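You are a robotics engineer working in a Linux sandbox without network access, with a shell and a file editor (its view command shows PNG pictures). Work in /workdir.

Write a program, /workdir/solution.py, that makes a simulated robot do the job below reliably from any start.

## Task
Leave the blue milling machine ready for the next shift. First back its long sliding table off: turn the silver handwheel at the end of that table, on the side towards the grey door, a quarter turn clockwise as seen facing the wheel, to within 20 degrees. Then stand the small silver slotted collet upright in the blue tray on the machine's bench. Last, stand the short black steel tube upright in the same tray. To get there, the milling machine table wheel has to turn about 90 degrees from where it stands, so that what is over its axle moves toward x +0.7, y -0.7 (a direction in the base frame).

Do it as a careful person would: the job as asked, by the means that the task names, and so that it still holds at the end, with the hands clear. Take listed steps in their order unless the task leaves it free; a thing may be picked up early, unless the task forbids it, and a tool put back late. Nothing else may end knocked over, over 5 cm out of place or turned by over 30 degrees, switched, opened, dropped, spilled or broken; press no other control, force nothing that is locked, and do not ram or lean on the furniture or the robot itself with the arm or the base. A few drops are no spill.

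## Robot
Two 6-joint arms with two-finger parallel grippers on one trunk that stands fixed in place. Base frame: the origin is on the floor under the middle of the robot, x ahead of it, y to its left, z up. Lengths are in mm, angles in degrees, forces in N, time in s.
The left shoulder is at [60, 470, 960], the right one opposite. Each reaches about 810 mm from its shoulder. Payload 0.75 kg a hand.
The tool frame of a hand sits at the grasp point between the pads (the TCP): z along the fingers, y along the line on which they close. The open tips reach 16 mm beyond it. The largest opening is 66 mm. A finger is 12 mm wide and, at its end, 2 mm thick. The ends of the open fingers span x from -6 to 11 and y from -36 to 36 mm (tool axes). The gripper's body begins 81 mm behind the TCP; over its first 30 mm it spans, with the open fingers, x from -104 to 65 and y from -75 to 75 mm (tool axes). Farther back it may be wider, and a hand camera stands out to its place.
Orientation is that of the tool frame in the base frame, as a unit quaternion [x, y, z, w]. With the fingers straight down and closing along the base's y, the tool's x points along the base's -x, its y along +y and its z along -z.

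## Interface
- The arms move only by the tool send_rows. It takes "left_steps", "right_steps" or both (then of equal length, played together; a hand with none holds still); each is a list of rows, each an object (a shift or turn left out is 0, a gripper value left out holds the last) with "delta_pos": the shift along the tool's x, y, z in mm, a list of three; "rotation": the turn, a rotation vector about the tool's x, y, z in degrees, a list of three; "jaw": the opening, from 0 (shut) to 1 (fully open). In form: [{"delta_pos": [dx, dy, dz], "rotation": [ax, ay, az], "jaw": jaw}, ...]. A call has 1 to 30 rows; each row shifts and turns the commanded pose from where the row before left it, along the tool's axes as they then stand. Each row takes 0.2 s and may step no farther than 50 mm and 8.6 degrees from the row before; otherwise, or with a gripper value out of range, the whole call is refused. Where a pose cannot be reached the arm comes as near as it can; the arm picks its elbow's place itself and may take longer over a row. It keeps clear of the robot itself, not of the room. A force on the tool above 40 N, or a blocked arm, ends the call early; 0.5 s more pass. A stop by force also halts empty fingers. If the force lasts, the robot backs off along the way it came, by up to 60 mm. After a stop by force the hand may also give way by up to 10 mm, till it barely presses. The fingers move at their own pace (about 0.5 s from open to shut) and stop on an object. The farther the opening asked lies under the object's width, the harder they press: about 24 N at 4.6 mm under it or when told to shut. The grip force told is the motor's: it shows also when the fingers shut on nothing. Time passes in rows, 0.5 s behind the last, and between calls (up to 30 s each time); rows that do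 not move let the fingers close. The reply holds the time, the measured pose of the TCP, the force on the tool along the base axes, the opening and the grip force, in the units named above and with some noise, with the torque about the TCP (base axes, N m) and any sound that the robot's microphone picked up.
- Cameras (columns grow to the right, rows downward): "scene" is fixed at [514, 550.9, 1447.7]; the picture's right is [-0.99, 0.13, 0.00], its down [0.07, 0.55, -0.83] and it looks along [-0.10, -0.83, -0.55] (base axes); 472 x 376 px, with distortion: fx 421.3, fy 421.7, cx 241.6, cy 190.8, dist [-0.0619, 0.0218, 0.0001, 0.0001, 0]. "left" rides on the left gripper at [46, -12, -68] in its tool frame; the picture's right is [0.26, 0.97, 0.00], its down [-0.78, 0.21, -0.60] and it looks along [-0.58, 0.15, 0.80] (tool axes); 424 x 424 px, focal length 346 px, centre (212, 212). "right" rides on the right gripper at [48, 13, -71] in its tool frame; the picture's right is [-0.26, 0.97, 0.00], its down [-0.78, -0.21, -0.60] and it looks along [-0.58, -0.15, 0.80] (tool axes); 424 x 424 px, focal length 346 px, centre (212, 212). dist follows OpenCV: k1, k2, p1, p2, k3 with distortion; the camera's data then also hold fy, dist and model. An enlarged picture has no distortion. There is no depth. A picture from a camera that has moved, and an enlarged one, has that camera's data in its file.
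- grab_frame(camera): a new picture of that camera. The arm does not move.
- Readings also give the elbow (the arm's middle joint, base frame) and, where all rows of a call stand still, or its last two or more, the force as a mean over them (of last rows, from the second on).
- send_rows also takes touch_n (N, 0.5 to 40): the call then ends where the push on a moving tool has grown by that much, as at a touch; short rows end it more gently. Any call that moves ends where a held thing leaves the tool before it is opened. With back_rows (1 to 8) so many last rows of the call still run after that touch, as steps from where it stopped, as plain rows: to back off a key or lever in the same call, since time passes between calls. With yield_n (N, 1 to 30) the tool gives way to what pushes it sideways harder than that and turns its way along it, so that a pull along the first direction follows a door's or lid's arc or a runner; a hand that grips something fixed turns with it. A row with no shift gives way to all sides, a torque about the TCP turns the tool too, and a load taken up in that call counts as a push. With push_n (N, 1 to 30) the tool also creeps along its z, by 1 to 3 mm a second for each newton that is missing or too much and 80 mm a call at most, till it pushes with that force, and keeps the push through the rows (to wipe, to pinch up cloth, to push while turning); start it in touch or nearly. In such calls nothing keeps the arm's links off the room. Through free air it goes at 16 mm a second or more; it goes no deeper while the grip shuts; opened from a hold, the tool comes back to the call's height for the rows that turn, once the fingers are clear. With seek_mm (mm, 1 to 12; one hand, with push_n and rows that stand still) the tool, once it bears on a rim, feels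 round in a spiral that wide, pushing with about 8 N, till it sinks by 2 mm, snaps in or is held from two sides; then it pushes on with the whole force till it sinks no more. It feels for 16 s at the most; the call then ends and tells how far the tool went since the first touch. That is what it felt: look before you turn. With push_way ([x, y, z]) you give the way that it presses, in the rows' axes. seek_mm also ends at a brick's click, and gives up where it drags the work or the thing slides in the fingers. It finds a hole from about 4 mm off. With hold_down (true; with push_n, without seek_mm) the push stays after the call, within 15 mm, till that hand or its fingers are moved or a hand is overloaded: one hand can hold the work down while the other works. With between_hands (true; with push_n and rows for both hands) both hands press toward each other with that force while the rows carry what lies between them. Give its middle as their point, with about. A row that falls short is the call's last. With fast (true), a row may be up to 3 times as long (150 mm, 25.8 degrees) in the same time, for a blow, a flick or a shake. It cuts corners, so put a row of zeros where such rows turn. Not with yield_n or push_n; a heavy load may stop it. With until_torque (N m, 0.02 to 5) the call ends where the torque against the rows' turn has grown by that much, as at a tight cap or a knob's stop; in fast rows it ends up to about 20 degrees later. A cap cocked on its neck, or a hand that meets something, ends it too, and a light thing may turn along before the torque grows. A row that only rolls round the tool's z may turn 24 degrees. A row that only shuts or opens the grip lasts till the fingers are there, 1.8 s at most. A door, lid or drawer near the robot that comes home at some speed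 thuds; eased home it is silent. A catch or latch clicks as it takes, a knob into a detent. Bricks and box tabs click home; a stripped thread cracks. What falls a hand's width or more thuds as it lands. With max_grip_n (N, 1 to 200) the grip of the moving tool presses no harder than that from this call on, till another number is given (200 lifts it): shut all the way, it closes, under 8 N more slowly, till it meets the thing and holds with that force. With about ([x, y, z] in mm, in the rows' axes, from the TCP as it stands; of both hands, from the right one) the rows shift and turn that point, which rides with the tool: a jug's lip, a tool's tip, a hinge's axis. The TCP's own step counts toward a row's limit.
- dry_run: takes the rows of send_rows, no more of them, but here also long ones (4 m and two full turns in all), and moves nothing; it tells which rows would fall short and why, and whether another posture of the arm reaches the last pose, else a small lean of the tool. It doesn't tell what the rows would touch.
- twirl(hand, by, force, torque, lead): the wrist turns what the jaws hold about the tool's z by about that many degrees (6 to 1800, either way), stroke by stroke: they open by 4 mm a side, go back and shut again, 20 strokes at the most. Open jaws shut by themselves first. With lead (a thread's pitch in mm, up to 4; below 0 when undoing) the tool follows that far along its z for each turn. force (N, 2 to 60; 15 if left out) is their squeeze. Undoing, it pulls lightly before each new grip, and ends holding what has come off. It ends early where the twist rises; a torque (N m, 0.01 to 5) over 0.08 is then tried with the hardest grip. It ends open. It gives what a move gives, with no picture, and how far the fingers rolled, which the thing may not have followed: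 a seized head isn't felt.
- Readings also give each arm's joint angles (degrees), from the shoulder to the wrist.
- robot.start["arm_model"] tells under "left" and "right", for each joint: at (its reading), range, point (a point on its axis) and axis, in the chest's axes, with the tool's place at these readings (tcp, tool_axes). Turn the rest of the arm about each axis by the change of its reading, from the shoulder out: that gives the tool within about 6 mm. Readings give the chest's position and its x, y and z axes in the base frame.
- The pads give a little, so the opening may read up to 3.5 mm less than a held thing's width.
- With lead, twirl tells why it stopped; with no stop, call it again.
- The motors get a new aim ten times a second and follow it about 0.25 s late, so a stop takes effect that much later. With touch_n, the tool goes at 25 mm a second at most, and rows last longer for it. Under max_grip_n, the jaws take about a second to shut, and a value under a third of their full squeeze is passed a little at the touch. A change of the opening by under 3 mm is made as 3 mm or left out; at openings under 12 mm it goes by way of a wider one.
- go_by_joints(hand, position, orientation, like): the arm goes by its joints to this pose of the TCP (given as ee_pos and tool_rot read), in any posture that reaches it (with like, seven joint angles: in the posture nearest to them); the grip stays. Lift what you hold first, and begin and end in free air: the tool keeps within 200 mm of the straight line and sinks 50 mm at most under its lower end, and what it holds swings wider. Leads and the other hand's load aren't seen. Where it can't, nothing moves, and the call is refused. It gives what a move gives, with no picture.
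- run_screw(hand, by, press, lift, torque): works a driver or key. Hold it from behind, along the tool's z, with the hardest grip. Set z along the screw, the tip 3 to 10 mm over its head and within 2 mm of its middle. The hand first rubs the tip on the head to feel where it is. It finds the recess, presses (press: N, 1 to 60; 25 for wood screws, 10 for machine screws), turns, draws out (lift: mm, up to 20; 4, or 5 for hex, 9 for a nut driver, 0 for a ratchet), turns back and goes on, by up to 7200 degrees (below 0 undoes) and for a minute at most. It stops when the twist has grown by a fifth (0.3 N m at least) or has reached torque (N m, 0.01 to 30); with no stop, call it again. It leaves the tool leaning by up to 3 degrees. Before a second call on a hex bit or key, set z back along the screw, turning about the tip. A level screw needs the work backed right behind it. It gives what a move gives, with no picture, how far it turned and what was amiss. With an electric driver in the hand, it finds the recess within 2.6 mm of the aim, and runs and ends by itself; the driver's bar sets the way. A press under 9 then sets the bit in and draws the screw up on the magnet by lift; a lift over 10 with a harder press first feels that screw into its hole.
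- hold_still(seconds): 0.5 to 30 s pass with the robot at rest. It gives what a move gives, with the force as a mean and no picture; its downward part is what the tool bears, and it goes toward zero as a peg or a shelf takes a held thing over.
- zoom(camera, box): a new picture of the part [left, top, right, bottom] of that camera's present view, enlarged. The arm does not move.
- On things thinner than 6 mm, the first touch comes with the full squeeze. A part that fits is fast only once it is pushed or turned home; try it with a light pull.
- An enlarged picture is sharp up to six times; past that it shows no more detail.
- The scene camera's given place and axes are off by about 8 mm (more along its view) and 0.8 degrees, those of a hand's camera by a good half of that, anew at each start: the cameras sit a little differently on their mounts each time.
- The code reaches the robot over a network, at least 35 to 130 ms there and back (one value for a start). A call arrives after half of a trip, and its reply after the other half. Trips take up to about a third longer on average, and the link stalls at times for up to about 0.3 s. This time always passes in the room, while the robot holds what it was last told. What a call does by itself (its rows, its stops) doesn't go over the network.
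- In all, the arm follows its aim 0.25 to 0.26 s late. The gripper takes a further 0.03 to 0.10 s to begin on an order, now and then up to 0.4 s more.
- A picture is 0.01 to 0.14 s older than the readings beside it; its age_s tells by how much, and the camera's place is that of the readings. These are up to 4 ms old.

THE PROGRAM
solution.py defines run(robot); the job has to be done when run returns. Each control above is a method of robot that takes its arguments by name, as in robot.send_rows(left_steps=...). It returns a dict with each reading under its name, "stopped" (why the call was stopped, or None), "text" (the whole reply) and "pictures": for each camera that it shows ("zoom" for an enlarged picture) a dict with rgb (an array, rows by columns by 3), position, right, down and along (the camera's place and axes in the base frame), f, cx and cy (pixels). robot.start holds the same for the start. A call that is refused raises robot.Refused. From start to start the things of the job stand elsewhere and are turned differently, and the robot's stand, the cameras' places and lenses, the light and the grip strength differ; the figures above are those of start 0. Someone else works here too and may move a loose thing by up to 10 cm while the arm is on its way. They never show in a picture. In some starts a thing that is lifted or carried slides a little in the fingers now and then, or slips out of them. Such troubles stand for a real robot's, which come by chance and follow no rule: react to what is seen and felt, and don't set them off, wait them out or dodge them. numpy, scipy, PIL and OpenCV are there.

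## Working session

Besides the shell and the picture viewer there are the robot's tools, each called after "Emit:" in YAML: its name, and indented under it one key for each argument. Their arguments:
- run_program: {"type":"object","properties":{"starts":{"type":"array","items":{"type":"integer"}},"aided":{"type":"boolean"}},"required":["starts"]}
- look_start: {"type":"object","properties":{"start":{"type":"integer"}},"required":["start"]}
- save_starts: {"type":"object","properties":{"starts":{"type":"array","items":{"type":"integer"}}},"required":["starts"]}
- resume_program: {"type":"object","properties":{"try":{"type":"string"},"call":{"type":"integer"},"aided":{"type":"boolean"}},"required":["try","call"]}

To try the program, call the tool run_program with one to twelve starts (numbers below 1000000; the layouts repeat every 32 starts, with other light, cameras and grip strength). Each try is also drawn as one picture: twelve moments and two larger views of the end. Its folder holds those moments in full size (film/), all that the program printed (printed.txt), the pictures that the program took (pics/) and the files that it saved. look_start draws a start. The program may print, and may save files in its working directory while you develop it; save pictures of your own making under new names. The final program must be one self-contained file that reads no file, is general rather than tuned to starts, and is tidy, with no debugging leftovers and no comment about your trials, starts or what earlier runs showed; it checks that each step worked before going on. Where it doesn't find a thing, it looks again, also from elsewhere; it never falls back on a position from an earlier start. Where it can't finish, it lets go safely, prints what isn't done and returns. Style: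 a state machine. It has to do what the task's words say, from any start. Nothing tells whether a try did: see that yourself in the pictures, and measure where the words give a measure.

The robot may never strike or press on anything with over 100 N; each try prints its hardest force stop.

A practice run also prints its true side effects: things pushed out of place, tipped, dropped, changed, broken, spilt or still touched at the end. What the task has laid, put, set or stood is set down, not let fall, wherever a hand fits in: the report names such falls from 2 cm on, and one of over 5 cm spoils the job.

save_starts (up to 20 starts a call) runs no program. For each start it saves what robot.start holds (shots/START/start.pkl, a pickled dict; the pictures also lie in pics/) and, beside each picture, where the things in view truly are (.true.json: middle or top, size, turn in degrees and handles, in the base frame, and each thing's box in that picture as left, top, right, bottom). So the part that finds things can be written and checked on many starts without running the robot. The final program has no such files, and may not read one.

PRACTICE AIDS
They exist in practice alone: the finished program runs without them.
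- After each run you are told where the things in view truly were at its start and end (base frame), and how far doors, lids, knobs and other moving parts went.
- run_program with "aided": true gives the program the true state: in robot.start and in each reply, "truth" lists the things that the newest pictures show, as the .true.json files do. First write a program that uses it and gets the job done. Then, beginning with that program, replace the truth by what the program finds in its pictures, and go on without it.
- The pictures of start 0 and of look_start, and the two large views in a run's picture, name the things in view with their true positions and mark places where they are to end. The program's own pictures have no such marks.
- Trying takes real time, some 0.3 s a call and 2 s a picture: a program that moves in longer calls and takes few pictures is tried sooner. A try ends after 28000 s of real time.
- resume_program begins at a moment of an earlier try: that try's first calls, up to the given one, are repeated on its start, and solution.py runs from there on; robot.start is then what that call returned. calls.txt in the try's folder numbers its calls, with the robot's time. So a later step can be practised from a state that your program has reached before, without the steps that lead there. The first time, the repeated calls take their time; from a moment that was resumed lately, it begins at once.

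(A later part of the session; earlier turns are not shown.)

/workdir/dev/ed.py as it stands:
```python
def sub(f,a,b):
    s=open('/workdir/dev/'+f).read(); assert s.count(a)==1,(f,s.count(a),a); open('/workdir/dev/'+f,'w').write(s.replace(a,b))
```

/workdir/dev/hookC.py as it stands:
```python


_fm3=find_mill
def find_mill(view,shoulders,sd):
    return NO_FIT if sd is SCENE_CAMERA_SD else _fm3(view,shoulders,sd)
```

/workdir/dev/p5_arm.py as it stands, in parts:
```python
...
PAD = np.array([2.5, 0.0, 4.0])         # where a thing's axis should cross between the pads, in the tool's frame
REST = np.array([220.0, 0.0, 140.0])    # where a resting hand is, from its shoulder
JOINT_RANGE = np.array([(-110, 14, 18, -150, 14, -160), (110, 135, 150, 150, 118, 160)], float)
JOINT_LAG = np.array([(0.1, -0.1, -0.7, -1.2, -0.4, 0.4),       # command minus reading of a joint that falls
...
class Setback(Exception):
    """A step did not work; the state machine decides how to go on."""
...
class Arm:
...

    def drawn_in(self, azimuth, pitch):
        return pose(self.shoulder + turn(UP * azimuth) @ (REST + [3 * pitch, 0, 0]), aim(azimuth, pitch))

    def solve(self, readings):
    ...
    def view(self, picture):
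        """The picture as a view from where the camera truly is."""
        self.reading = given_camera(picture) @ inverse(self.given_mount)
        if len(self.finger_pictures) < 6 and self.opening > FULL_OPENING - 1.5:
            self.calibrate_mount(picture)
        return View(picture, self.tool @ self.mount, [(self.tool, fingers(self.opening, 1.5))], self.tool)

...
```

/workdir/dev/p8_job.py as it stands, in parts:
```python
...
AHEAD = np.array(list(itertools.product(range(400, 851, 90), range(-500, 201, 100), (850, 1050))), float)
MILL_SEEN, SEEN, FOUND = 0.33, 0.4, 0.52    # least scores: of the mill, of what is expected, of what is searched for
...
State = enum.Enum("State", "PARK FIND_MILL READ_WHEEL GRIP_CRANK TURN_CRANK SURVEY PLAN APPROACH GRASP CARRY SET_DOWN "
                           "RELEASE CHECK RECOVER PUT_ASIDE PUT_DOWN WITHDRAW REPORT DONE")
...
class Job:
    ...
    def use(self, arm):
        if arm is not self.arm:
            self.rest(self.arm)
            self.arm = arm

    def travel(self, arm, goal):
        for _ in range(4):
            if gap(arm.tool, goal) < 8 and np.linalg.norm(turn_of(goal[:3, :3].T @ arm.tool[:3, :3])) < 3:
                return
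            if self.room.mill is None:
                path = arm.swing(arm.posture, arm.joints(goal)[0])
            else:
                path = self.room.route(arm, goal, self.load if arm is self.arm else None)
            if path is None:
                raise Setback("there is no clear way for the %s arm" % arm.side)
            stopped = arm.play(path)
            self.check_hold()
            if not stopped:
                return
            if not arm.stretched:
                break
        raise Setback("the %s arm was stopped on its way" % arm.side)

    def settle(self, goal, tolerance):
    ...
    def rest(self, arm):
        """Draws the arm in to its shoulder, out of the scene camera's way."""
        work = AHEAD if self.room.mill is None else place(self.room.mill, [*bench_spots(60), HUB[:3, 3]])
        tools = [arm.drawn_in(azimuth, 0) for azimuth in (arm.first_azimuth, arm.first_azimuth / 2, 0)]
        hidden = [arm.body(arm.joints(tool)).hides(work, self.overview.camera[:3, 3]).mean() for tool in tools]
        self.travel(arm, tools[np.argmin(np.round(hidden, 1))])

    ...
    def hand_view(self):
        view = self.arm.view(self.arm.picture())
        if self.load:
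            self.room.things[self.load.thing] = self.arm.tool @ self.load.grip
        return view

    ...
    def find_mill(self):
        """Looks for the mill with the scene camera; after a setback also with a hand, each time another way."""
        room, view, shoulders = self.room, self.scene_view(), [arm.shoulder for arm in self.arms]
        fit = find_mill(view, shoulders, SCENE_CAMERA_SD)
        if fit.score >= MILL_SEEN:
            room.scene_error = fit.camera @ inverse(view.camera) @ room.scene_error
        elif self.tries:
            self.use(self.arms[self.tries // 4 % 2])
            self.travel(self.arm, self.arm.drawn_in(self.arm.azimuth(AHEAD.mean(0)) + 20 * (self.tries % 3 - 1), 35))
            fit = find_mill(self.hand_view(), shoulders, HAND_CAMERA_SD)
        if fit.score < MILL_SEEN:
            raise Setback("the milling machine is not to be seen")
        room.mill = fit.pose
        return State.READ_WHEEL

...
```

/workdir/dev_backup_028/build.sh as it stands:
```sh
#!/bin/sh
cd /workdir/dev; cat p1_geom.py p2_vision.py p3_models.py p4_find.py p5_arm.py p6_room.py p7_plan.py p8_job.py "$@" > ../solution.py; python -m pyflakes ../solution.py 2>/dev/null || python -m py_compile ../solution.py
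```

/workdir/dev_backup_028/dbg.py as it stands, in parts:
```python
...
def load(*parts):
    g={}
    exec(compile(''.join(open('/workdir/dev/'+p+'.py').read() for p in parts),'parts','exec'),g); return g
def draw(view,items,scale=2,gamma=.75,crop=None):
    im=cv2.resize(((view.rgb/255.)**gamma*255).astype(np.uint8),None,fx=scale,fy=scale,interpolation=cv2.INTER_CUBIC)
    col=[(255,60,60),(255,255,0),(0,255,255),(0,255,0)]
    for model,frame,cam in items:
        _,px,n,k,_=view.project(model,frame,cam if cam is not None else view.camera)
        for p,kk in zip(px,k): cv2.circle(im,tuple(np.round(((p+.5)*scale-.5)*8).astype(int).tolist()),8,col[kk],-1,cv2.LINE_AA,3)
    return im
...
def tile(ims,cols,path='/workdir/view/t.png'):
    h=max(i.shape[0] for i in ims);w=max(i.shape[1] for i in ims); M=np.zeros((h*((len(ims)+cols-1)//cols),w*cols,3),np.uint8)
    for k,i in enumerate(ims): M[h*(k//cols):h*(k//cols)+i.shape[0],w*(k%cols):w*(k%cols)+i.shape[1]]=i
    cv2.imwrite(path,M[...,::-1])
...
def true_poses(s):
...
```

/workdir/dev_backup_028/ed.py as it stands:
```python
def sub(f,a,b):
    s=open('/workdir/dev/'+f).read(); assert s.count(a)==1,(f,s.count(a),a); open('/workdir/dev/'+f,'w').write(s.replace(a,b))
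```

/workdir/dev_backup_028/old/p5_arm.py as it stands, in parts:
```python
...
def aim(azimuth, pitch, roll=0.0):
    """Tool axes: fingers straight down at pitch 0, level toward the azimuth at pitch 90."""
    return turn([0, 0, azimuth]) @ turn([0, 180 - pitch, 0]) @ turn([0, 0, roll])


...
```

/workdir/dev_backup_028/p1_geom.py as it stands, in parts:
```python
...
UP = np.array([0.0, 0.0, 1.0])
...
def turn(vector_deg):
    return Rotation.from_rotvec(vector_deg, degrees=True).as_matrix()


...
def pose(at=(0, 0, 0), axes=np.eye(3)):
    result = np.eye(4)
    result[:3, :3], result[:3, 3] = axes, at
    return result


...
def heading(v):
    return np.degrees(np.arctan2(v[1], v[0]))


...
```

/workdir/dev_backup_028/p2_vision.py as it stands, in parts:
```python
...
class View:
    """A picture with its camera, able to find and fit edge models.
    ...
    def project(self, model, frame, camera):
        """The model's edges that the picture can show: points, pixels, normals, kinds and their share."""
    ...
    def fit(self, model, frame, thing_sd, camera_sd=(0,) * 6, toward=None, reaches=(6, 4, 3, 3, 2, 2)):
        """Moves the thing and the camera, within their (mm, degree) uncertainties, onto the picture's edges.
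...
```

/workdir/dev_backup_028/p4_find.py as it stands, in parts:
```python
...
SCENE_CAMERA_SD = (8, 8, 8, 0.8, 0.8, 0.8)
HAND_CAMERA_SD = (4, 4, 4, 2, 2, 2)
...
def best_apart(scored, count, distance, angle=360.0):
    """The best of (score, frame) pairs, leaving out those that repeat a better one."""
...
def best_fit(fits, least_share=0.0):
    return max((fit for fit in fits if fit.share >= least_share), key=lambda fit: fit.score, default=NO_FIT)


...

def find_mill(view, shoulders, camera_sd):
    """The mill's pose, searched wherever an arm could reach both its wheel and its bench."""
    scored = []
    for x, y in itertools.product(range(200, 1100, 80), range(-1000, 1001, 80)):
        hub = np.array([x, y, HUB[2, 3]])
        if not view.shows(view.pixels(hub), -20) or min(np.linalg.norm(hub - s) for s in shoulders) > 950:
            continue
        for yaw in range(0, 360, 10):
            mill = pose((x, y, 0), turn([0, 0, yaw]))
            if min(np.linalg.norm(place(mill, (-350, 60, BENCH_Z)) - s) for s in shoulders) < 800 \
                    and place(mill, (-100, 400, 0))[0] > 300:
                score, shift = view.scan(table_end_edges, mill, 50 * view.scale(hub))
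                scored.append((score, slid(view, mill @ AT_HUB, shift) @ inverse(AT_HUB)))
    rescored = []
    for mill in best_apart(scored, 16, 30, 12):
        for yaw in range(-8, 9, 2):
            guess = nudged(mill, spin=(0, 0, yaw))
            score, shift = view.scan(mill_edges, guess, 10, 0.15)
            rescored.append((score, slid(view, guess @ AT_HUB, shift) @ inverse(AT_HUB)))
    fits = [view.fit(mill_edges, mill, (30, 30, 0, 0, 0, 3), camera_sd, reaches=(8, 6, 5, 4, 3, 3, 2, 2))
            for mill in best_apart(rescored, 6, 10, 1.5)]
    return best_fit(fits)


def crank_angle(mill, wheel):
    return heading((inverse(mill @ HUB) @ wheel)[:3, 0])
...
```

```bash
cd /workdir/dev; cp -r /workdir/dev /workdir/dev_backup_032; python - <<'EOF'
from ed import sub
sub('p4_find.py','''    rescored = []
    for mill in best_apart(scored, 16, 30, 12):
''','''    rescored = []
    for mill in [mill for mill in best_apart(scored, 80, 30, 12) if shows_much_of(view, mill)][:16]:
''')
sub('p4_find.py','''    return best_fit(fits)


def crank_angle''','''    return best_fit(fit for fit in fits if shows_much_of(view, fit.pose))


def crank_angle''')
sub('p4_find.py','''def find_mill(view, shoulders, camera_sd):''','''def shows_much_of(view, mill):
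    """Whether the view shows so many of the mill's edges that clutter cannot pass for them."""
    return len(view.project(mill_edges, mill, view.camera)[0]) >= 280


def find_mill(view, shoulders, camera_sd):''')
EOF
python t23.py
cat > t24.py <<'EOF'
from dbg import *
import time
g=load('p1_geom','p2_vision','p3_models','p4_find')
globals().update({k:v for k,v in g.items() if not k.startswith('__')})
shoulders=[np.array([60,-470,960.]),np.array([60,470,960.])]
for s in range(int(sys.argv[1]),int(sys.argv[2])):
    fn=f'/workdir/shots/{s}/start.pkl'
    if not os.path.exists(fn): continue
    st=pickle.load(open(fn,'rb')); tp=true_poses(s)['mill']
    v=View(st['pictures']['scene'])
    t=time.time(); f=find_mill(v,shoulders,SCENE_CAMERA_SD)
    tv=len(v.project(mill_edges,tp,v.camera)[0])
    if f.pose is None: print(s,'none',tv); continue
    print(s,'score %.2f share %.2f truevis %d'%(f.score,f.share,tv),'err',(f.pose-tp)[:2,3],'%.1f'%((heading(f.pose[:3,0])-heading(tp[:3,0])+180)%360-180),'%.1fs'%(time.time()-t))
EOF
ls /workdir/shots | wc -l
```

```text
127 right 0 score 0.40 share 0.62 n 623 vis 388 truevis 403 err [-15.35   8.84] 1.0 2.7s
127 right -20 score 0.24 share 0.42 n 734 vis 308 truevis 222 err [115.17   4.57] 0.7 2.4s
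127 right 20 score 0.44 share 0.60 n 654 vis 392 truevis 362 err [-8.12  6.43] 0.8 3.6s
127 left 0 score 0.18 share 0.65 n 653 vis 422 truevis 256 err [-240.42 -141.54] -62.5 3.3s
127 left -20 score 0.21 share 0.48 n 637 vis 309 truevis 285 err [-143.53   78.73] -25.7 4.0s
127 left 20 score 0.15 share 0.68 n 718 vis 486 truevis 136 err [310.47 297.19] -54.8 2.8s
155 right 0 score 0.53 share 0.67 n 673 vis 449 truevis 446 err [ 2.34 -1.45] 0.3 2.9s
155 right -20 score 0.54 share 0.53 n 668 vis 354 truevis 350 err [-0.43 -2.22] 0.3 2.6s
155 right 20 score 0.24 share 0.80 n 481 vis 383 truevis 243 err [-276.01  398.17] -90.5 3.7s
155 left 0 score 0.24 share 0.79 n 648 vis 509 truevis 485 err [ 164.77 -193.57] 1.0 3.5s
155 left -20 score 0.33 share 0.61 n 659 vis 400 truevis 342 err [ 21.14 -77.29] 0.6 4.2s
155 left 20 score 0.28 share 0.47 n 616 vis 284 truevis 203 err [-225.85  391.31] 1.4 2.7s
137 right 0 score 0.46 share 0.62 n 734 vis 457 truevis 486 err [-23.53  53.59] 5.0 2.8s
137 right -20 score 0.18 share 0.63 n 661 vis 414 truevis 183 err [-197.09 -373.31] -85.4 2.5s
137 right 20 score 0.38 share 0.74 n 649 vis 480 truevis 419 err [-7.44 52.95] 4.3 3.8s
137 left 0 score 0.17 share 0.74 n 658 vis 489 truevis 353 err [ -55.67 -166.68] -43.1 3.4s
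137 left -20 score 0.22 share 0.54 n 646 vis 347 truevis 171 err [-162.12  -98.95] -39.5 4.1s
137 left 20 score 0.19 share 0.57 n 645 vis 366 truevis 215 err [304.22 378.08] -11.6 2.7s
20 right 0 score 0.22 share 0.62 n 681 vis 422 truevis 258 err [395.76 610.12] 90.5 2.8s
20 right -20 score 0.55 share 0.65 n 680 vis 445 truevis 445 err [ 9.83 19.51] 3.9 2.5s
20 right 20 score 0.25 share 0.73 n 647 vis 471 truevis 222 err [ 492.2  1152.59] 90.4 3.6s
20 left 0 score 0.46 share 0.63 n 680 vis 427 truevis 472 err [-31.56  -9.45] -1.3 3.3s
20 left -20 score 0.47 share 0.75 n 683 vis 511 truevis 490 err [-22.7   -8.24] -0.6 4.0s
20 left 20 score 0.21 share 0.59 n 715 vis 424 truevis 87 err [511.2  667.14] -10.5 2.6s
29 right 0 score 0.51 share 0.63 n 673 vis 426 truevis 402 err [-1.96  8.84] 1.3 2.7s
29 right -20 score 0.53 share 0.56 n 669 vis 377 truevis 383 err [-2.3   8.73] 1.5 2.5s
29 right 20 score 0.24 share 0.69 n 646 vis 444 truevis 252 err [ 400.09 1099.18] 91.6 3.7s
29 left 0 score 0.27 share 0.70 n 647 vis 453 truevis 439 err [-75.38  52.29] -3.3 3.4s
29 left -20 score 0.32 share 0.68 n 649 vis 444 truevis 438 err [ 120.58 -184.25] -2.8 4.2s
29 left 20 score 0.20 share 0.49 n 717 vis 355 truevis 113 err [434.98 688.76] 3.8 2.7s
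40
```

```bash
cd /workdir/dev; (OMP_NUM_THREADS=1 python t24.py 0 32 > /tmp/a.txt &  OMP_NUM_THREADS=1 python t24.py 32 64 > /tmp/b.txt; wait); paste /tmp/a.txt /tmp/b.txt; cat p6_room.py
```

```text
0 score 0.51 share 0.67 truevis 435 err [10.29 16.19] 0.7 4.0s	32 score 0.48 share 0.89 truevis 601 err [ -1.37 -13.58] -0.5 5.3s
1 score 0.31 share 0.88 truevis 626 err [-3.33  9.24] 0.1 4.6s	33 score 0.50 share 0.85 truevis 543 err [-5.58 10.35] 0.0 4.5s
2 score 0.55 share 0.82 truevis 493 err [2.27 3.25] -0.1 3.9s	34 score 0.51 share 0.81 truevis 489 err [ 8.84 -3.29] -0.7 3.8s
3 score 0.54 share 0.69 truevis 347 err [1.46 1.82] 0.6 3.6s	35 score 0.50 share 0.88 truevis 609 err [  4.95 -10.16] -0.3 5.1s
4 score 0.50 share 0.76 truevis 505 err [-4.85  2.82] -0.7 3.8s	36 score 0.47 share 0.80 truevis 516 err [4.1  9.61] -0.2 3.8s
5 score 0.48 share 0.87 truevis 548 err [ 0.97 14.6 ] -0.2 5.6s	37 score 0.47 share 0.74 truevis 449 err [-1.33 12.03] -0.0 4.3s
6 score 0.54 share 0.89 truevis 604 err [ 3.87 -9.43] -0.3 5.4s	38 score 0.50 share 0.85 truevis 562 err [-0.98 10.34] -0.2 5.2s
7 score 0.51 share 0.76 truevis 494 err [4.34 0.19] 0.1 4.1s	39 score 0.49 share 0.77 truevis 511 err [ 7.29 -1.24] -0.3 4.0s
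8 score 0.49 share 0.75 truevis 472 err [8.03 4.13] -0.6 3.7s	
9 score 0.56 share 0.79 truevis 519 err [-4.37  7.2 ] -0.5 4.7s	
10 score 0.51 share 0.72 truevis 438 err [-4.88  6.48] -0.1 5.0s	
11 score 0.46 share 0.90 truevis 598 err [-4.65  2.76] -0.1 5.3s	
12 score 0.48 share 0.82 truevis 418 err [ 6.64 -0.45] -0.1 4.2s	
13 score 0.45 share 0.89 truevis 578 err [5.34 6.89] -0.7 5.7s	
14 score 0.47 share 0.72 truevis 378 err [-2.99  6.44] -0.1 4.1s	
15 score 0.53 share 0.71 truevis 473 err [6.76 1.42] 0.2 4.1s	
16 score 0.52 share 0.79 truevis 505 err [-2.28 11.18] 0.1 3.6s	
17 score 0.51 share 0.81 truevis 522 err [-2.27  8.75] -0.5 4.2s	
18 score 0.53 share 0.83 truevis 538 err [ 2.39 -2.76] 0.1 4.2s	
19 score 0.56 share 0.72 truevis 433 err [-9.33  0.55] 0.2 4.3s	
20 score 0.46 share 0.88 truevis 569 err [-16.03  24.07] 0.2 5.6s	
21 score 0.43 share 0.88 truevis 616 err [6.36 2.78] -0.7 5.6s	
22 score 0.45 share 0.85 truevis 573 err [ -6.29 -10.01] -0.4 5.2s	
23 score 0.52 share 0.79 truevis 529 err [ 0.07 -9.31] -0.5 4.5s	
24 score 0.54 share 0.81 truevis 521 err [ 1.63 -5.35] -0.7 3.9s	
25 score 0.56 share 0.79 truevis 498 err [-5.9  -6.17] -0.1 3.8s	
26 score 0.52 share 0.73 truevis 363 err [-2.82 12.19] -0.3 3.4s	
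27 score 0.57 share 0.69 truevis 407 err [ -6.15 -11.17] -0.2 3.9s	
28 score 0.51 share 0.69 truevis 380 err [15.14  2.87] 0.2 3.8s	
29 score 0.45 share 0.88 truevis 591 err [ -3.16 -10.73] -1.0 5.4s	
30 score 0.48 share 0.88 truevis 577 err [0.22 3.1 ] 0.5 5.3s	
31 score 0.46 share 0.80 truevis 516 err [-4.61  5.7 ] 0.4 4.1s	


# ---------------------------------------------------------------- what is where, and the ways through it

STAND = np.array([(-200, -610, 0), (180, 610, 835)], float)
BENCH = np.array([(-518, -46, 0), (200, 950, BENCH_Z)], float)
TRAY_BOTTOM = np.array([(*-TRAY_HALF, 0), (*TRAY_HALF, TRAY_FLOOR)])
MILL_BOXES = np.array([(s.corners.min(0), s.corners.max(0)) for s in MILL_SOLIDS] + [
    ((-25, 0, 1025), (25, 50, 1075)),           # the wheel's shaft
    ((-105, 130, 1079), (40, 230, 1160)),       # the tool clamped on the table
    ((-172, 185, 1110), (-90, 215, 1125)),      # its rod
    ((-125, 260, 945), (130, 560, 1170)),       # the saddle and the vice
    ((-275, 280, 1300), (100, 520, 1700)),      # the head
], float)
MARGIN = 25.0                           # room wanted on the way
GRAZE = 3.0                             # by how much the balls may overstate the hand


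def to_boxes(points, boxes):
    beyond = np.maximum(boxes[:, 0] - points[..., None, :], points[..., None, :] - boxes[:, 1])
    return (np.linalg.norm(np.maximum(beyond, 0), axis=-1) + np.minimum(beyond.max(-1), 0)).min(-1)


def to_line(points, corners):
    steps, offsets = np.diff(corners, axis=0), points[..., None, :] - corners[:-1]
    share = np.clip((offsets * steps).sum(-1) / (steps ** 2).sum(-1), 0, 1)
    return np.linalg.norm(offsets - share[..., None] * steps, axis=-1).min(-1)


def to_cylinder(points, radius, low, high):
    across = np.hypot(points[..., 0], points[..., 1]) - radius
    along = np.maximum(low - points[..., 2], points[..., 2] - high)
    return np.hypot(np.maximum(across, 0), np.maximum(along, 0)) + np.minimum(np.maximum(across, along), 0)


def to_tray_walls(points):
    beyond = np.abs(points[..., :2]) - (TRAY_HALF - 11)
    across = np.linalg.norm(np.maximum(beyond, 0), axis=-1) + np.minimum(beyond.max(-1), 0) - 11
    across = np.abs(across + TRAY_WALL / 2) - TRAY_WALL / 2
    above = points[..., 2] - TRAY_HEIGHT
    return np.where(above > 0, np.hypot(np.maximum(across, 0), above), across)


Load = namedtuple("Load", "thing grip")     # grip: the thing's frame in the tool's frame
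Stage = namedtuple("Stage", "joints opening load", defaults=[None])


class Room:
    """The present belief about the mill, the crank, the tray and the loose things."""

    def __init__(self, arms):
        self.arms = arms
        self.mill = self.crank = self.tray = None
        self.things = {}
        self.vain_poses = []                # tool poses in which the present thing could not be taken or set down
        self.scene_error = np.eye(4)        # takes the scene camera from its given place to its true one

    def shift(self, change):
        self.mill, self.scene_error = change @ self.mill, change @ self.scene_error
        self.tray = None if self.tray is None else change @ self.tray
        self.things = {thing: change @ frame for thing, frame in self.things.items()}

    def in_tray(self, point):
        return self.tray is not None and (np.abs(place(inverse(self.tray), point)[:2]) < TRAY_HALF).all()

    def off_bench(self, points):
        """How far outside the bench's outline the points are; below zero over the bench."""
        return to_boxes(place(inverse(self.mill), points)[..., :2], BENCH[None, :, :2])

    def has_place_for(self, frame, leave_out):
        """Whether something can be there: on the bench, and not inside something else."""
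        return self.off_bench(frame[:3, 3]) < 0 and self.distance(frame[:3, 3], leave_out) > 5

    def stands_in_tray(self, thing):
        frame = self.things[thing]
        return self.in_tray(frame[:3, 3]) and max(frame[2, 2] * np.cos(np.radians(thing.ends))) > 0.95

    def failures(self, tools):
        """How often the hand has failed in a pose like each of these."""
        return sum((np.linalg.norm((tools - vain)[:, :3] / [0.45, 0.45, 0.45, 70], axis=(1, 2)) < 1)
                   for vain in self.vain_poses)

    def put(self, what, frame, eye):
        """Notes where the tray or a thing was seen from the eye, and rests it on what lies under it."""
        at, level = frame[:3, 3], turn(UP * heading(frame[:3, 0]))
        if what == "tray":
            self.tray = pose((*at[:2], BENCH_Z), level)
            return
        axes = frame[:3, :3] if on_its_side(frame) else level @ turn([180 * (frame[2, 2] < 0), 0, 0])
        if on_its_side(frame) and len(what.ends) > 1 and what in self.things:
            last = self.things[what]
            top = last[:3, 2] if on_its_side(last) else at - last[:3, 3]        # it falls away from its foot
            axes = axes @ turn([180 * (top @ axes[:, 2] < 0), 0, 0])
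        height = BENCH_Z + TRAY_FLOOR * self.in_tray(at) - (what.body.corners @ axes[2]).min()
        self.things[what] = pose(at + (eye - at) * (height - at[2]) / (eye - at)[2], axes)

    def screens(self, leave_out=()):
        """What may stand between a camera and what it looks at."""
        screens = [(self.mill, MILL_SOLIDS + (CABLE_BALLS,))]
        if self.tray is not None and "tray" not in leave_out:
            screens.append((self.tray, TRAY_WALLS))
        return screens + [(frame, [thing.body]) for thing, frame in self.things.items() if thing not in leave_out]

    def hidden(self, point, eyes, leave_out=()):
        """Whether the point is hidden from each of the eyes."""
        return np.any([solid.hides(place(inverse(where), eyes), place(inverse(where), point))
                       for where, solids in self.screens(leave_out) for solid in solids], axis=0)

    def distance(self, points, leave_out=()):
        """From the points to everything except the robot and what things rest on."""
        on_mill = place(inverse(self.mill), points)
        result = np.minimum(to_boxes(on_mill, MILL_BOXES), to_line(on_mill, CABLE) - CABLE_RADIUS)
        if "crank" not in leave_out:
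            if self.crank is None:
                frame, radius = HUB, CRANK_ARM + CRANK_RADIUS
            else:
                frame, radius = wheel_frame(self.crank) @ pose((CRANK_ARM, 0, 0)), CRANK_RADIUS
            result = np.minimum(result, to_cylinder(place(inverse(frame), on_mill), radius, 0, CRANK_END))
        if self.tray is not None and "tray" not in leave_out:
            result = np.minimum(result, to_tray_walls(place(inverse(self.tray), points)))
        for thing, frame in self.things.items():
            if thing not in leave_out:
                local = place(inverse(frame), points)
                result = np.minimum(result, to_cylinder(local, thing.radius, -thing.height / 2, thing.height / 2))
        return result

    def clearance(self, arm, joints, opening, load=None, leave_out=(), travelling=False):
        """The room left round the arm and its load in each posture.

        On its way the arm also keeps off the other arm, and above whatever may stand on the bench.
        """
        tools, centres, radii = arm.balls(joints, opening)
        if load:
            leave_out = tuple(leave_out) + (load.thing,)
        on_mill = place(inverse(self.mill), centres)
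        gaps = np.minimum(self.distance(centres, leave_out), to_boxes(centres, STAND[None]))
        gaps = np.minimum(gaps, to_boxes(on_mill, BENCH[None]))
        if self.tray is not None:
            gaps = np.minimum(gaps, to_boxes(place(inverse(self.tray), centres), TRAY_BOTTOM[None]))
        if travelling:
            gaps = np.minimum(gaps, to_boxes(on_mill, BENCH[None] + UP * (TUBE.height - 10)))
            for other in (other.body() for other in self.arms if other is not arm):
                big = other.radii > 12
                apart = np.linalg.norm(centres[:, :, None] - other.centres[big], axis=-1) - other.radii[big]
                gaps = np.minimum(gaps, apart.min(-1) - 15)
        gaps = (gaps - radii).min(1)
        if load:
            reach = load.thing.height / 2 - load.thing.radius * 0.6
            core = carried(tools, place(load.grip, np.linspace(-reach, reach, 4)[:, None] * UP))
            gaps = np.minimum(gaps, self.distance(core, leave_out).min(1) - load.thing.radius)
        return gaps

    def cheapest(self, arm, stages, bias=0.0, limit=np.inf, **options):
        """The cost and index of the least awkward choice; each stage holds a posture for each choice."""
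        cost = bias + np.max([arm.strain(stage.joints) for stage in stages], axis=0)
        cost[np.ptp([stage.joints[:, 3] for stage in stages], axis=0) > 70] = np.inf
        order, best = np.argsort(cost), (np.inf, 0)
        for batch in np.array_split(order, len(order) // 150 + 1):
            for stage in stages:
                batch = batch[cost[batch] < min(limit, best[0])]
                if len(batch):
                    room = self.clearance(arm, stage.joints[batch], stage.opening, stage.load, **options)
                    cost[batch] += np.where(room > -GRAZE, 5 * np.exp(-np.maximum(room, -GRAZE) / 6), np.inf)
            best = min([best, *zip(cost[batch], batch)])
        return best

    def route(self, arm, goal, load=None):
        """Postures along the shortest way to the goal that keeps clear, or None."""
        start = arm.tool
        outward = unit(((start + goal)[:3, 3] / 2 - arm.shoulder) * [1, 1, 0])
        stops = [pose(arm.shoulder + outward * reach + UP * 130, aim(heading(outward), 20)) for reach in (300, 420)]
        for tool, back, lift, pull in itertools.product((start, goal), (0, 60), (0, 50, 130), (0, 100, 220)):
            if back or lift or pull:
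                inward = unit((arm.shoulder - tool[:3, 3]) * [1, 1, 0])
                stops.append(nudged(backed(tool, back), UP * lift + inward * pull))
        stops = arm.joints([start, goal] + stops)
        places = arm.forward(stops)[0][:, :3, 3]
        room = self.clearance(arm, stops, arm.opening, load, travelling=True)
        lengths = np.linalg.norm(places[:, None] - places, axis=-1) + 0.5 * np.abs(stops[:, None] - stops).max(-1)

        @functools.cache
        def spare(i, j):
            path = arm.swing(stops[i], stops[j], 15, 6)
            from_ends = np.linalg.norm(arm.forward(path)[0][:, None, :3, 3] - places[:2], axis=-1)
            wanted = np.minimum((room[:2] - 2 + 0.2 * from_ends).min(1), MARGIN)
            return (self.clearance(arm, path, arm.opening, load, travelling=True) - wanted).min()

        usable = 2 + np.flatnonzero((np.isfinite(arm.strain(stops)) & (room > 5))[2:])
        ways = [(0, 1)] + [(0, k, 1) for k in usable] + [(0, i, j, 1) for i, j in itertools.permutations(usable, 2)]
        ways.sort(key=lambda way: sum(lengths[leg] + 15 for leg in zip(way, way[1:])))
        for allowed, way in itertools.product((0, -8), ways):
            legs = list(zip(way, way[1:]))
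            if all(spare(*leg) >= allowed for leg in sorted(legs, key=lambda leg: min(leg) > 1)):
                return np.vstack([[*arm.swing(stops[i], stops[j]), stops[j]] for i, j in legs])
        return None
```

```bash
cd /workdir/dev; sed -i 's/>= 280/>= 240/' p4_find.py; python t24.py 1 2; sed 's#/workdir/dev/#/workdir/dev_backup_032/#' dbg.py > /tmp/dbg.py; cp t24.py /tmp/t24.py; (cd /tmp; python t24.py 1 2); grep -h "mill" /workdir/runs/02[23]*/log.txt | grep -i "score\|fit" | head -30; cat log.py
```

```text
1 score 0.31 share 0.88 truevis 626 err [-3.33  9.24] 0.1 4.8s
1 score 0.31 share 0.88 truevis 626 err [-3.33  9.24] 0.1 4.7s


import time, pickle
np.set_printoptions(suppress=True,precision=1,linewidth=220)
_LOG=open('log.txt','w'); _N=[0]; _TRUTH={}; _T0=time.process_time()
def _p(*a): print(*a,file=_LOG,flush=True)
_send=Arm.send
def _s2(self,rows,**k):
    r=_send(self,rows,**k); now=[t.get('now') for t in r.get('truth',[]) if 'table wheel' in t['name']]
    for t in r.get('truth',[]): _TRUTH[t['name']]=t
    notes=[l[:110] for l in r['text'].split('\n') if not l.startswith(('time','left_','right_','chest','right joints','left joints','stops so far'))]
    _p('      t',r['time'],self.side[0],len(rows),'at',self.tool[:3,3],'q',self.posture.round(),'lead',self.solve(self.command)[0]-self.posture,'F',np.round(r[self.side+'_ft_force']),self.opening,r[self.side+'_grasp_force'],now or '',notes or '')
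    if r['stopped']: print('  stop:',r['time'],r['stopped'][:70],self.posture.round())
    return r
Arm.send=_s2
def _draw(view,model,fit,name,prior=None):
    im=cv2.resize(((view.rgb/255.)**.75*255).astype(np.uint8),None,fx=1.5,fy=1.5,interpolation=cv2.INTER_CUBIC)
    col=[(255,60,60),(255,255,0),(0,255,255),(0,255,0)]
    if fit.pose is not None:
        _,px,n,k,_=view.project(model,fit.pose,fit.camera)
        for p,kk in zip(px,k): cv2.circle(im,tuple(np.round(((p+.5)*1.5-.5)*8).astype(int).tolist()),7,col[kk],-1,cv2.LINE_AA,3)
    _N[0]+=1; cv2.putText(im,'%d %s %.2f/%.2f'%(_N[0],name,fit.score,fit.share),(3,15),0,.55,(255,255,0),1,cv2.LINE_AA)
    cv2.imwrite('f%03d.jpg'%_N[0],im[...,::-1],[1,85])
_track,_search=track,search
def track(view,model,frames,reach,*a,**k):
    f=_track(view,model,frames,reach,*a,**k); _draw(view,model,f,model.__name__)
    _CASES.append(('track',_N[0],view.pic,view.camera,view.pivot,model.__name__,frames[0],reach,f))
    if f.pose is None: _p('    #%d track'%_N[0],model.__name__,'none'); return f
    d=f.camera@inverse(view.camera)
    _p('    #%d track'%_N[0],model.__name__,'%.2f/%.2f'%(f.score,f.share),'at',f.pose[:3,3],'moved',(f.pose-frames[0])[:3,3],turn_of(f.pose[:3,:3]@frames[0][:3,:3].T),'hand',place(d,view.pivot)-view.pivot,turn_of(d[:3,:3])); return f
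def search(view,model,*a,**k):
    f=_search(view,model,*a,**k); _draw(view,model,f,model.__name__)
    _CASES.append(('search',_N[0],view.pic,view.camera,view.pivot,model.__name__,None,None,f))
    _p('    #%d search'%_N[0],model.__name__,'%.2f/%.2f'%(f.score,f.share),'' if f.pose is None else (f.pose[:3,3],f.pose[:3,2].round(2))); return f
_CASES=[]
_vi=View.__init__
def _vi2(self,picture,*a,**k): _vi(self,picture,*a,**k); self.pic=picture
View.__init__=_vi2
_fw=find_wheel
def find_wheel(view,mill,angles,reach):
    global track
    t=track; track=_track
    f=_fw(view,mill,angles,reach); track=t; _draw(view,wheel_edges,f,'wheel')
    _CASES.append(('wheel',_N[0],view.pic,view.camera,view.pivot,'wheel',mill,reach,f))
    if f.pose is None: _p('    #%d wheel none'%_N[0]); return f
    d=f.camera@inverse(view.camera)
    _p('    #%d wheel %.2f/%.2f angle %.1f'%(_N[0],f.score,f.share,crank_angle(mill,f.pose)),'moved',(f.pose-mill@HUB)[:3,3],'hand',place(d,view.pivot)-view.pivot,turn_of(d[:3,:3])); return f
_fm=find_mill
def find_mill(view,*a):
    f=_fm(view,*a); _draw(view,mill_edges,f,'mill'); _p('    #%d mill %.2f/%.2f'%(_N[0],f.score,f.share)); return f
_cm=Arm.calibrate_mount
def _cm2(self,p):
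    _cm(self,p); _p('    mount',self.side,len(self.finger_pictures),(inverse(self.given_mount)@self.mount)[:3,3])
Arm.calibrate_mount=_cm2
def _wrap(name):
    f=getattr(Job,name)
    def g(self):
        a=self.arm; _p(name.upper(),'cpu %.0f'%(time.process_time()-_T0),'err',a.error[:3,3],turn_of(a.error[:3,:3]))
        try: r=f(self)
        except Setback as e: _p('  SETBACK',e); raise
        if name=='find_mill': _p('  mill',self.room.mill[:3,3],heading(self.room.mill[:3,0]))
        if name=='plan': _p('  plan %.1f'%self.move.cost,self.arm.side,'lean %.0f'%angle_between(-self.move.pick[:3,2],UP),self.arm.joints(self.move.pick),self.arm.joints(self.move.place))
        return r
    setattr(Job,name,g)
for _s in State:
    if _s is not State.DONE: _wrap(_s.name.lower())
def run(robot):
    j=Job(robot)
    try: j.run()
    finally:
        r=j.room
        print('end: setbacks',sum(j.setbacks.values()),'cpu %.0f'%(time.process_time()-_T0),{t.name:f[:3,3].round() for t,f in r.things.items()})
        pickle.dump([c[:-1]+(tuple(c[-1]),) for c in _CASES if KEEP],open('cases.pkl','wb'))
KEEP=True
```

```bash
cd /workdir/runs; grep -H " mill [01]\.[0-9]*/" 02[1-9]*/log.txt 030*/log.txt | sed 's/.*start\([0-9]*\)\/log.txt: *#[0-9]* mill/\1/' | tr '\n' ';'; echo; grep -H " mill [01]\.[0-9]*/" *_start1/log.txt *_start33/log.txt *_start65/log.txt *_start97/log.txt; cd /workdir/dev; python - <<'EOF'
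from dbg import *
g=load('p1_geom','p2_vision','p3_models','p4_find')
globals().update({k:v for k,v in g.items() if not k.startswith('__')})
st=pickle.load(open('/workdir/shots/1/start.pkl','rb')); v=View(st['pictures']['scene'])
f=find_mill(v,[np.array([60,-470,960.]),np.array([60,470,960.])],SCENE_CAMERA_SD)
tile([draw(v,[(mill_edges,f.pose,f.camera)],2)],1)
EOF
```

```text
1 0.53/0.43;10 0.50/0.72;13 0.45/0.89;18 0.52/0.83;27 0.58/0.69;100 0.46/0.86;101 0.47/0.88;102 0.54/0.76;103 0.54/0.67;104 0.47/0.88;105 0.51/0.87;106 0.49/0.73;107 0.56/0.87;96 0.47/0.73;97 0.49/0.78;98 0.56/0.80;99 0.52/0.81;108 0.50/0.86;109 0.52/0.70;110 0.52/0.75;111 0.50/0.75;112 0.51/0.86;113 0.45/0.67;114 0.51/0.88;115 0.54/0.68;116 0.48/0.84;117 0.55/0.76;118 0.51/0.80;98 0.56/0.80;119 0.48/0.88;120 0.50/0.87;121 0.52/0.83;122 0.49/0.85;120 0.50/0.87;121 0.51/0.83;122 0.49/0.85;123 0.51/0.66;124 0.46/0.85;125 0.52/0.75;126 0.46/0.93;
016_start1/log.txt:    #1 mill 0.53/0.42
021_start1/log.txt:    #1 mill 0.53/0.43
022_start97/log.txt:    #1 mill 0.49/0.78grep: *_start33/log.txt: No such file or directory
grep: *_start65/log.txt: No such file or directory
```

View /workdir/view/t.png

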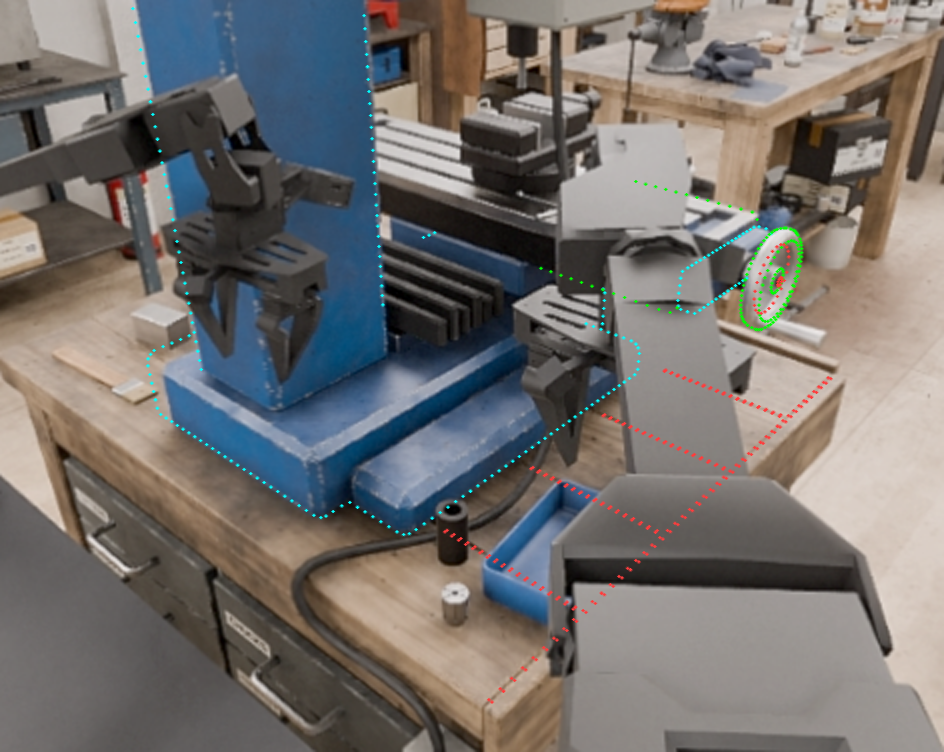

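```bash
cd /workdir/dev; sed -i 's/>= 240/>= 200/' p4_find.py; python - <<'EOF'
from ed import sub
sub('p5_arm.py','''REST = np.array([220.0, 0.0, 140.0])    # where a resting hand is, from its shoulder
''','''REST = (220, 0, 140), 0                 # place from the shoulder, and pitch, of a hand at rest
LOOKOUT = (215, 0, 270), 15             # and of one that looks round
''')
sub('p5_arm.py','''    def drawn_in(self, azimuth, pitch):
        return pose(self.shoulder + turn(UP * azimuth) @ (REST + [3 * pitch, 0, 0]), aim(azimuth, pitch))
''','''    def drawn_in(self, azimuth, offset, pitch):
        return pose(self.shoulder + turn(UP * azimuth) @ offset, aim(azimuth, pitch))
''')
sub('p8_job.py','arm.drawn_in(azimuth, 0) for','arm.drawn_in(azimuth, *REST) for')
sub('p8_job.py','''        """Looks for the mill with the scene camera; after a setback also with a hand, each time another way."""''',
'''        """Looks for the mill with the scene camera and, failing that, with a hand: each time another way."""''')
sub('p8_job.py','''        elif self.tries:
            self.use(self.arms[self.tries // 4 % 2])
            self.travel(self.arm, self.arm.drawn_in(self.arm.azimuth(AHEAD.mean(0)) + 20 * (self.tries % 3 - 1), 35))
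            fit = find_mill(self.hand_view(), shoulders, HAND_CAMERA_SD)
        if fit.score < MILL_SEEN:
            raise Setback("the milling machine is not to be seen")
''','''        else:
            self.use(self.arms[self.tries // 3 % 2])
            azimuth = self.arm.azimuth(AHEAD.mean(0)) + (0, -20, 20)[self.tries % 3]
            self.travel(self.arm, self.arm.drawn_in(azimuth, *LOOKOUT))
            fit = find_mill(self.hand_view(), shoulders, HAND_CAMERA_SD)
            if fit.score < SEEN:
                raise Setback("the milling machine is not to be seen")
''')
sub('p8_job.py','''        if self.room.mill is None:
            return State.FIND_MILL
        self.in_doubt''','''        if self.room.crank is None:
            self.rest(arm)
            return State.FIND_MILL
        self.in_doubt''')
sub('p8_job.py','''            if not arm.stretched:
                break
        raise Setback("the %s arm was stopped on its way" % arm.side)''','''            if not arm.stretched:
                self.setbacks[self.step] += 2       # a bump is not to be risked as often as a vain look
                break
        raise Setback("the %s arm was stopped on its way" % arm.side)''')
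EOF
./build.sh log.py hookC.py; python t23.py | awk '$5>=0.33'
```

```text
127 right 0 score 0.40 share 0.62 n 623 vis 388 truevis 403 err [-15.35   8.84] 1.0 3.0s
155 right 0 score 0.53 share 0.67 n 673 vis 449 truevis 446 err [ 2.34 -1.45] 0.3 3.0s
155 right -20 score 0.54 share 0.53 n 668 vis 354 truevis 350 err [-0.43 -2.22] 0.3 2.7s
137 right 0 score 0.46 share 0.62 n 734 vis 457 truevis 486 err [-23.53  53.59] 5.0 3.1s
137 right 20 score 0.38 share 0.74 n 649 vis 480 truevis 419 err [-7.44 52.95] 4.3 4.0s
20 right -20 score 0.55 share 0.65 n 680 vis 445 truevis 445 err [ 9.83 19.51] 3.9 2.6s
20 left 0 score 0.46 share 0.63 n 680 vis 427 truevis 472 err [-31.56  -9.45] -1.3 3.8s
20 left -20 score 0.47 share 0.75 n 683 vis 511 truevis 490 err [-22.7   -8.24] -0.6 4.1s
29 right 0 score 0.51 share 0.63 n 673 vis 426 truevis 402 err [-1.96  8.84] 1.3 2.7s
29 right -20 score 0.53 share 0.56 n 669 vis 377 truevis 383 err [-2.3   8.73] 1.5 2.5s
```

Emit:
run_program:
  starts: [127,155,137,20,29]
  aided: true

```text
start 127: the program ran to its end; ended at 188 s after 112 calls; force stops 0; side effects: none; picture: runs/033_start127/film.png
truly, at the start (base frame, mm): milling machine table wheel middle [757.0, -202.0, 1046.0], turned to -0.0 degrees (shut -7200.0, open 7200.0); collet middle [291.0, -72.0, 867.0], turned -140.0 degrees; out tray top [488.0, -175.0, 855.0], turned -11.0 degrees; steel spacer middle [274.0, -185.0, 880.0], turned 16.0 degrees; aluminium block middle [420.0, 530.0, 870.0], turned -80.0 degrees; aluminium block middle [480.0, 440.0, 870.0], turned -10.0 degrees; swarf curl middle [467.0, 520.0, 854.0], turned -7.0 degrees; chip brush middle [307.0, 500.0, 854.0], turned -86.0 degrees; steel block middle [530.0, 560.0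, 870.0], turned -85.0 degrees; dispatch tray middle [488.0, -175.0, 871.0], turned -11.0 degrees; swarf curl middle [640.0, 440.0, 855.0], turned -15.0 degrees; swarf curl middle [736.0, 488.0, 855.0], turned -20.0 degrees; swarf curl middle [756.0, 370.0, 854.0], turned -60.0 degrees
truly, at the end (base frame, mm): milling machine table wheel middle [757.0, -203.0, 1053.0], turned to 93.8 degrees (shut -7200.0, open 7200.0); collet middle [464.0, -172.0, 872.0], turned -103.0 degrees; out tray top [488.0, -175.0, 855.0], turned -11.0 degrees; steel spacer middle [523.0, -174.0, 885.0], turned -36.0 degrees; chip brush middle [307.0, 500.0, 854.0], turned -86.0 degrees; aluminium block middle [420.0, 530.0, 870.0], turned -80.0 degrees; aluminium block middle [480.0, 440.0, 870.0], turned -10.0 degrees; steel block middle [530.0, 560.0, 870.0], turned -85.0 degrees; dispatch tray middle [488.0, -174.0, 871.0], turned -11.0 degrees; swarf curl middle [640.0, 440.0, 855.0], turned -15.0 degrees
truly, parts that move: milling machine table wheel turns from -7200 (shut) to 7200 (open) degrees: -0 at the start, -0 to 93.8 on the way, 93.8 at the end; milling machine table slides from -60 (shut) to 60 (open) mm: -0 at the start, -0 to 0.8 on the way, 0.8 at the end; milling machine vice jaw slides from -1 (shut) to 46 (open) mm: -0 at the start, -0 to -0 on the way, 0 at the end; mill drawer unit chucks drawer slides from 0 (shut) to 257 (open) mm: 0 at the start, 0 to 0 on the way, 0 at the end; mill drawer unit parallels drawer slides from 0 (shut) to 257 (open) mm: 0 at the start, 0 to 0 on the way, 0 at the end
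READ_WHEEL: the crank is not where it was
Done: the wheel is turned by 92 degrees, and the collet and the tube stand in the tray.
end: setbacks 1 cpu 27 {'tube': array([ 525., -182.,  884.]), 'collet': array([ 470., -170.,  872.])}

start 155: the program ran to its end; ended at 210 s after 129 calls; force stops 0; side effects: none; picture: runs/033_start155/film.png
truly, at the start (base frame, mm): milling machine table wheel middle [747.0, -325.0, 1046.0], turned to -0.0 degrees (shut -7200.0, open 7200.0); collet middle [438.0, 55.0, 867.0], turned -125.0 degrees; out tray top [628.0, -148.0, 855.0], turned 18.0 degrees; steel spacer middle [549.0, -63.0, 880.0], turned -75.0 degrees; dispatch tray middle [628.0, -148.0, 871.0], turned 18.0 degrees
truly, at the end (base frame, mm): milling machine table wheel middle [745.0, -325.0, 1053.0], turned to 92.1 degrees (shut -7200.0, open 7200.0); collet middle [600.0, -157.0, 872.0], turned -142.0 degrees; out tray top [630.0, -148.0, 855.0], turned 18.0 degrees; steel spacer middle [661.0, -135.0, 885.0], turned -59.0 degrees
truly, parts that move: milling machine table wheel turns from -7200 (shut) to 7200 (open) degrees: -0 at the start, -0.1 to 92.1 on the way, 92.1 at the end; milling machine table slides from -60 (shut) to 60 (open) mm: -0 at the start, -0 to 0.8 on the way, 0.8 at the end; milling machine vice jaw slides from -1 (shut) to 46 (open) mm: -0 at the start, -0 to -0 on the way, -0 at the end; mill drawer unit chucks drawer slides from 0 (shut) to 257 (open) mm: 0 at the start, 0 to 0 on the way, 0 at the end; mill drawer unit parallels drawer slides from 0 (shut) to 257 (open) mm: 0 at the start, 0 to 0 on the way, 0 at the end; milling machine saddle slides from -20 (shut) to 40 (open) mm: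 -0 at the start, -0 to -0 on the way, -0 at the end
GRASP: the collet is not where it was
SET_DOWN: the collet has slid in the fingers
Done: the wheel is turned by 93 degrees, and the collet and the tube stand in the tray.
end: setbacks 2 cpu 35 {'tube': array([ 654., -134.,  884.]), 'collet': array([ 595., -156.,  872.])}

start 137: the program ran to its end; ended at 284 s after 158 calls; force stops 0; side effects: none; picture: runs/033_start137/film.png
truly, at the start (base frame, mm): milling machine table wheel middle [807.0, -152.0, 1046.0], turned to -0.0 degrees (shut -7200.0, open 7200.0); collet middle [379.0, -128.0, 867.0], turned 77.0 degrees; out tray top [611.0, -129.0, 855.0], turned 18.0 degrees; steel spacer middle [373.0, -17.0, 880.0], turned 88.0 degrees; dispatch tray middle [611.0, -129.0, 871.0], turned 18.0 degrees
truly, at the end (base frame, mm): milling machine table wheel middle [807.0, -152.0, 1053.0], turned to 93.4 degrees (shut -7200.0, open 7200.0); collet middle [584.0, -135.0, 872.0], turned 29.0 degrees; out tray top [612.0, -129.0, 855.0], turned 18.0 degrees; steel spacer middle [642.0, -119.0, 885.0], turned 17.0 degrees
truly, parts that move: milling machine table wheel turns from -7200 (shut) to 7200 (open) degrees: -0 at the start, -0 to 93.4 on the way, 93.4 at the end; milling machine table slides from -60 (shut) to 60 (open) mm: -0 at the start, -0 to 0.8 on the way, 0.8 at the end; milling machine vice jaw slides from -1 (shut) to 46 (open) mm: -0 at the start, -0 to -0 on the way, -0 at the end; mill drawer unit chucks drawer slides from 0 (shut) to 257 (open) mm: 0 at the start, 0 to 0 on the way, 0 at the end; mill drawer unit parallels drawer slides from 0 (shut) to 257 (open) mm: 0 at the start, 0 to 0 on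 the way, 0 at the end; milling machine saddle slides from -20 (shut) to 40 (open) mm: -0 at the start, -0 to -0 on the way, -0 at the end
GRIP_CRANK: no arm can hold the crank through its turn
READ_WHEEL: the crank is not where it was
APPROACH: the collet is not where it was
APPROACH: the collet is not where it was
APPROACH: the collet is not where it was
GRASP: the collet is not where it was
  stop: 220.6 stopped in row 7 (right hand): the held thing left the tool; the comma [ 47.  54.  75.  35.  47. -69.]
GRASP: the tube has left the fingers
Done: the wheel is turned by 90 degrees, and the collet and the tube stand in the tray.
end: setbacks 7 cpu 55 {'tube': array([ 639., -113.,  884.]), 'collet': array([ 582., -129.,  872.])}

start 20: the program ran to its end; ended at 327 s after 206 calls; force stops 3, the hardest at 49 N; side effects: none; picture: runs/033_start20/film.png
truly, at the start (base frame, mm): milling machine table wheel middle [605.0, -537.0, 1046.0], turned to -0.0 degrees (shut -7200.0, open 7200.0); collet middle [346.0, -158.0, 867.0], turned 20.0 degrees; out tray top [525.0, -365.0, 854.0], turned -149.0 degrees; steel spacer middle [392.0, -189.0, 880.0], turned -80.0 degrees
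truly, at the end (base frame, mm): milling machine table wheel middle [604.0, -537.0, 1053.0], turned to 95.4 degrees (shut -7200.0, open 7200.0); collet middle [512.0, -378.0, 871.0], turned 64.0 degrees; out tray top [526.0, -364.0, 854.0], turned -149.0 degrees; steel spacer middle [551.0, -353.0, 884.0], turned -22.0 degrees
truly, parts that move: milling machine table wheel turns from -7200 (shut) to 7200 (open) degrees: -0 at the start, -0.2 to 95.4 on the way, 95.4 at the end; milling machine table slides from -60 (shut) to 60 (open) mm: -0 at the start, -0 to 0.8 on the way, 0.8 at the end; milling machine vice jaw slides from -1 (shut) to 46 (open) mm: -0 at the start, -0 to -0 on the way, -0 at the end; mill drawer unit chucks drawer slides from 0 (shut) to 257 (open) mm: 0 at the start, 0 to 0 on the way, 0 at the end; mill drawer unit parallels drawer slides from 0 (shut) to 257 (open) mm: 0 at the start, 0 to 0 on the way, 0 at the end; milling machine saddle slides from -20 (shut) to 40 (open) mm: -0 at the start, -0 to -0 on the way, -0 at the end; milling machine spindle turns from 0 (shut) to 360 (open) degrees: 0 at the start, 0 to 0 on the way, 0 at the end
FIND_MILL: the milling machine is not to be seen
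SET_DOWN: the tray is not where it was
SET_DOWN: the tray is not where it was
  stop: 155.7 stopped in row 3 (right hand): the force on the tool passed its limit  [ 10.  62.  87.   7.  49. -37.]
  stop: 158.8 stopped in row 4 (right hand): the force on the tool passed its limit  [ 10.  62.  87.   4.  47. -36.]
SET_DOWN: the right hand stays 25 mm from its aim
SET_DOWN: the tray is not where it was
SET_DOWN: the tray is not where it was
  stop: 204.9 stopped in row 4 (right hand): the force on the tool passed its limit  [ 18.  59.  81. -14.  57.  41.]
SET_DOWN: the right hand stays 23 mm from its aim
Done: the wheel is turned by 97 degrees, and the collet and the tube stand in the tray.
end: setbacks 7 cpu 115 {'tube': array([ 554., -347.,  884.]), 'collet': array([ 511., -377.,  872.])}

start 29: the program ran to its end; ended at 212 s after 124 calls; force stops 1, the hardest at 40 N; side effects: none; picture: runs/033_start29/film.png
truly, at the start (base frame, mm): milling machine table wheel middle [676.0, -395.0, 1046.0], turned to -0.0 degrees (shut -7200.0, open 7200.0); collet middle [385.0, -21.0, 867.0], turned 77.0 degrees; out tray top [605.0, -226.0, 854.0], turned -65.0 degrees; steel spacer middle [514.0, -100.0, 880.0], turned -31.0 degrees
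truly, at the end (base frame, mm): milling machine table wheel middle [675.0, -395.0, 1053.0], turned to 95.0 degrees (shut -7200.0, open 7200.0); collet middle [595.0, -197.0, 871.0], turned 22.0 degrees; out tray top [605.0, -226.0, 854.0], turned -65.0 degrees; steel spacer middle [616.0, -254.0, 884.0], turned -59.0 degrees
truly, parts that move: milling machine table wheel turns from -7200 (shut) to 7200 (open) degrees: -0 at the start, -0.9 to 95 on the way, 95 at the end; milling machine table slides from -60 (shut) to 60 (open) mm: -0 at the start, -0 to 0.8 on the way, 0.8 at the end; milling machine vice jaw slides from -1 (shut) to 46 (open) mm: -0 at the start, -0 to -0 on the way, -0 at the end; mill drawer unit chucks drawer slides from 0 (shut) to 257 (open) mm: 0 at the start, 0 to 0 on the way, 0 at the end; mill drawer unit parallels drawer slides from 0 (shut) to 257 (open) mm: 0 at the start, 0 to 0 on the way, 0 at the end; milling machine saddle slides from -20 (shut) to 40 (open) mm: -0 at the start, -0 to -0 on the way, -0 at the end; milling machine cross wheel turns from -2400 (shut) to 4800 (open) degrees: -0 at the start, -0 to -0 on the way, -0 at the end
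  stop: 120.0 stopped in row 5 (right hand): the force on the tool passed its limit  [27. 43. 63. -0. 42.  2.]
SET_DOWN: the tube has slid in the fingers
Done: the wheel is turned by 95 degrees, and the collet and the tube stand in the tray.
end: setbacks 1 cpu 32 {'tube': array([ 613., -265.,  884.]), 'collet': array([ 592., -211.,  871.])}
```

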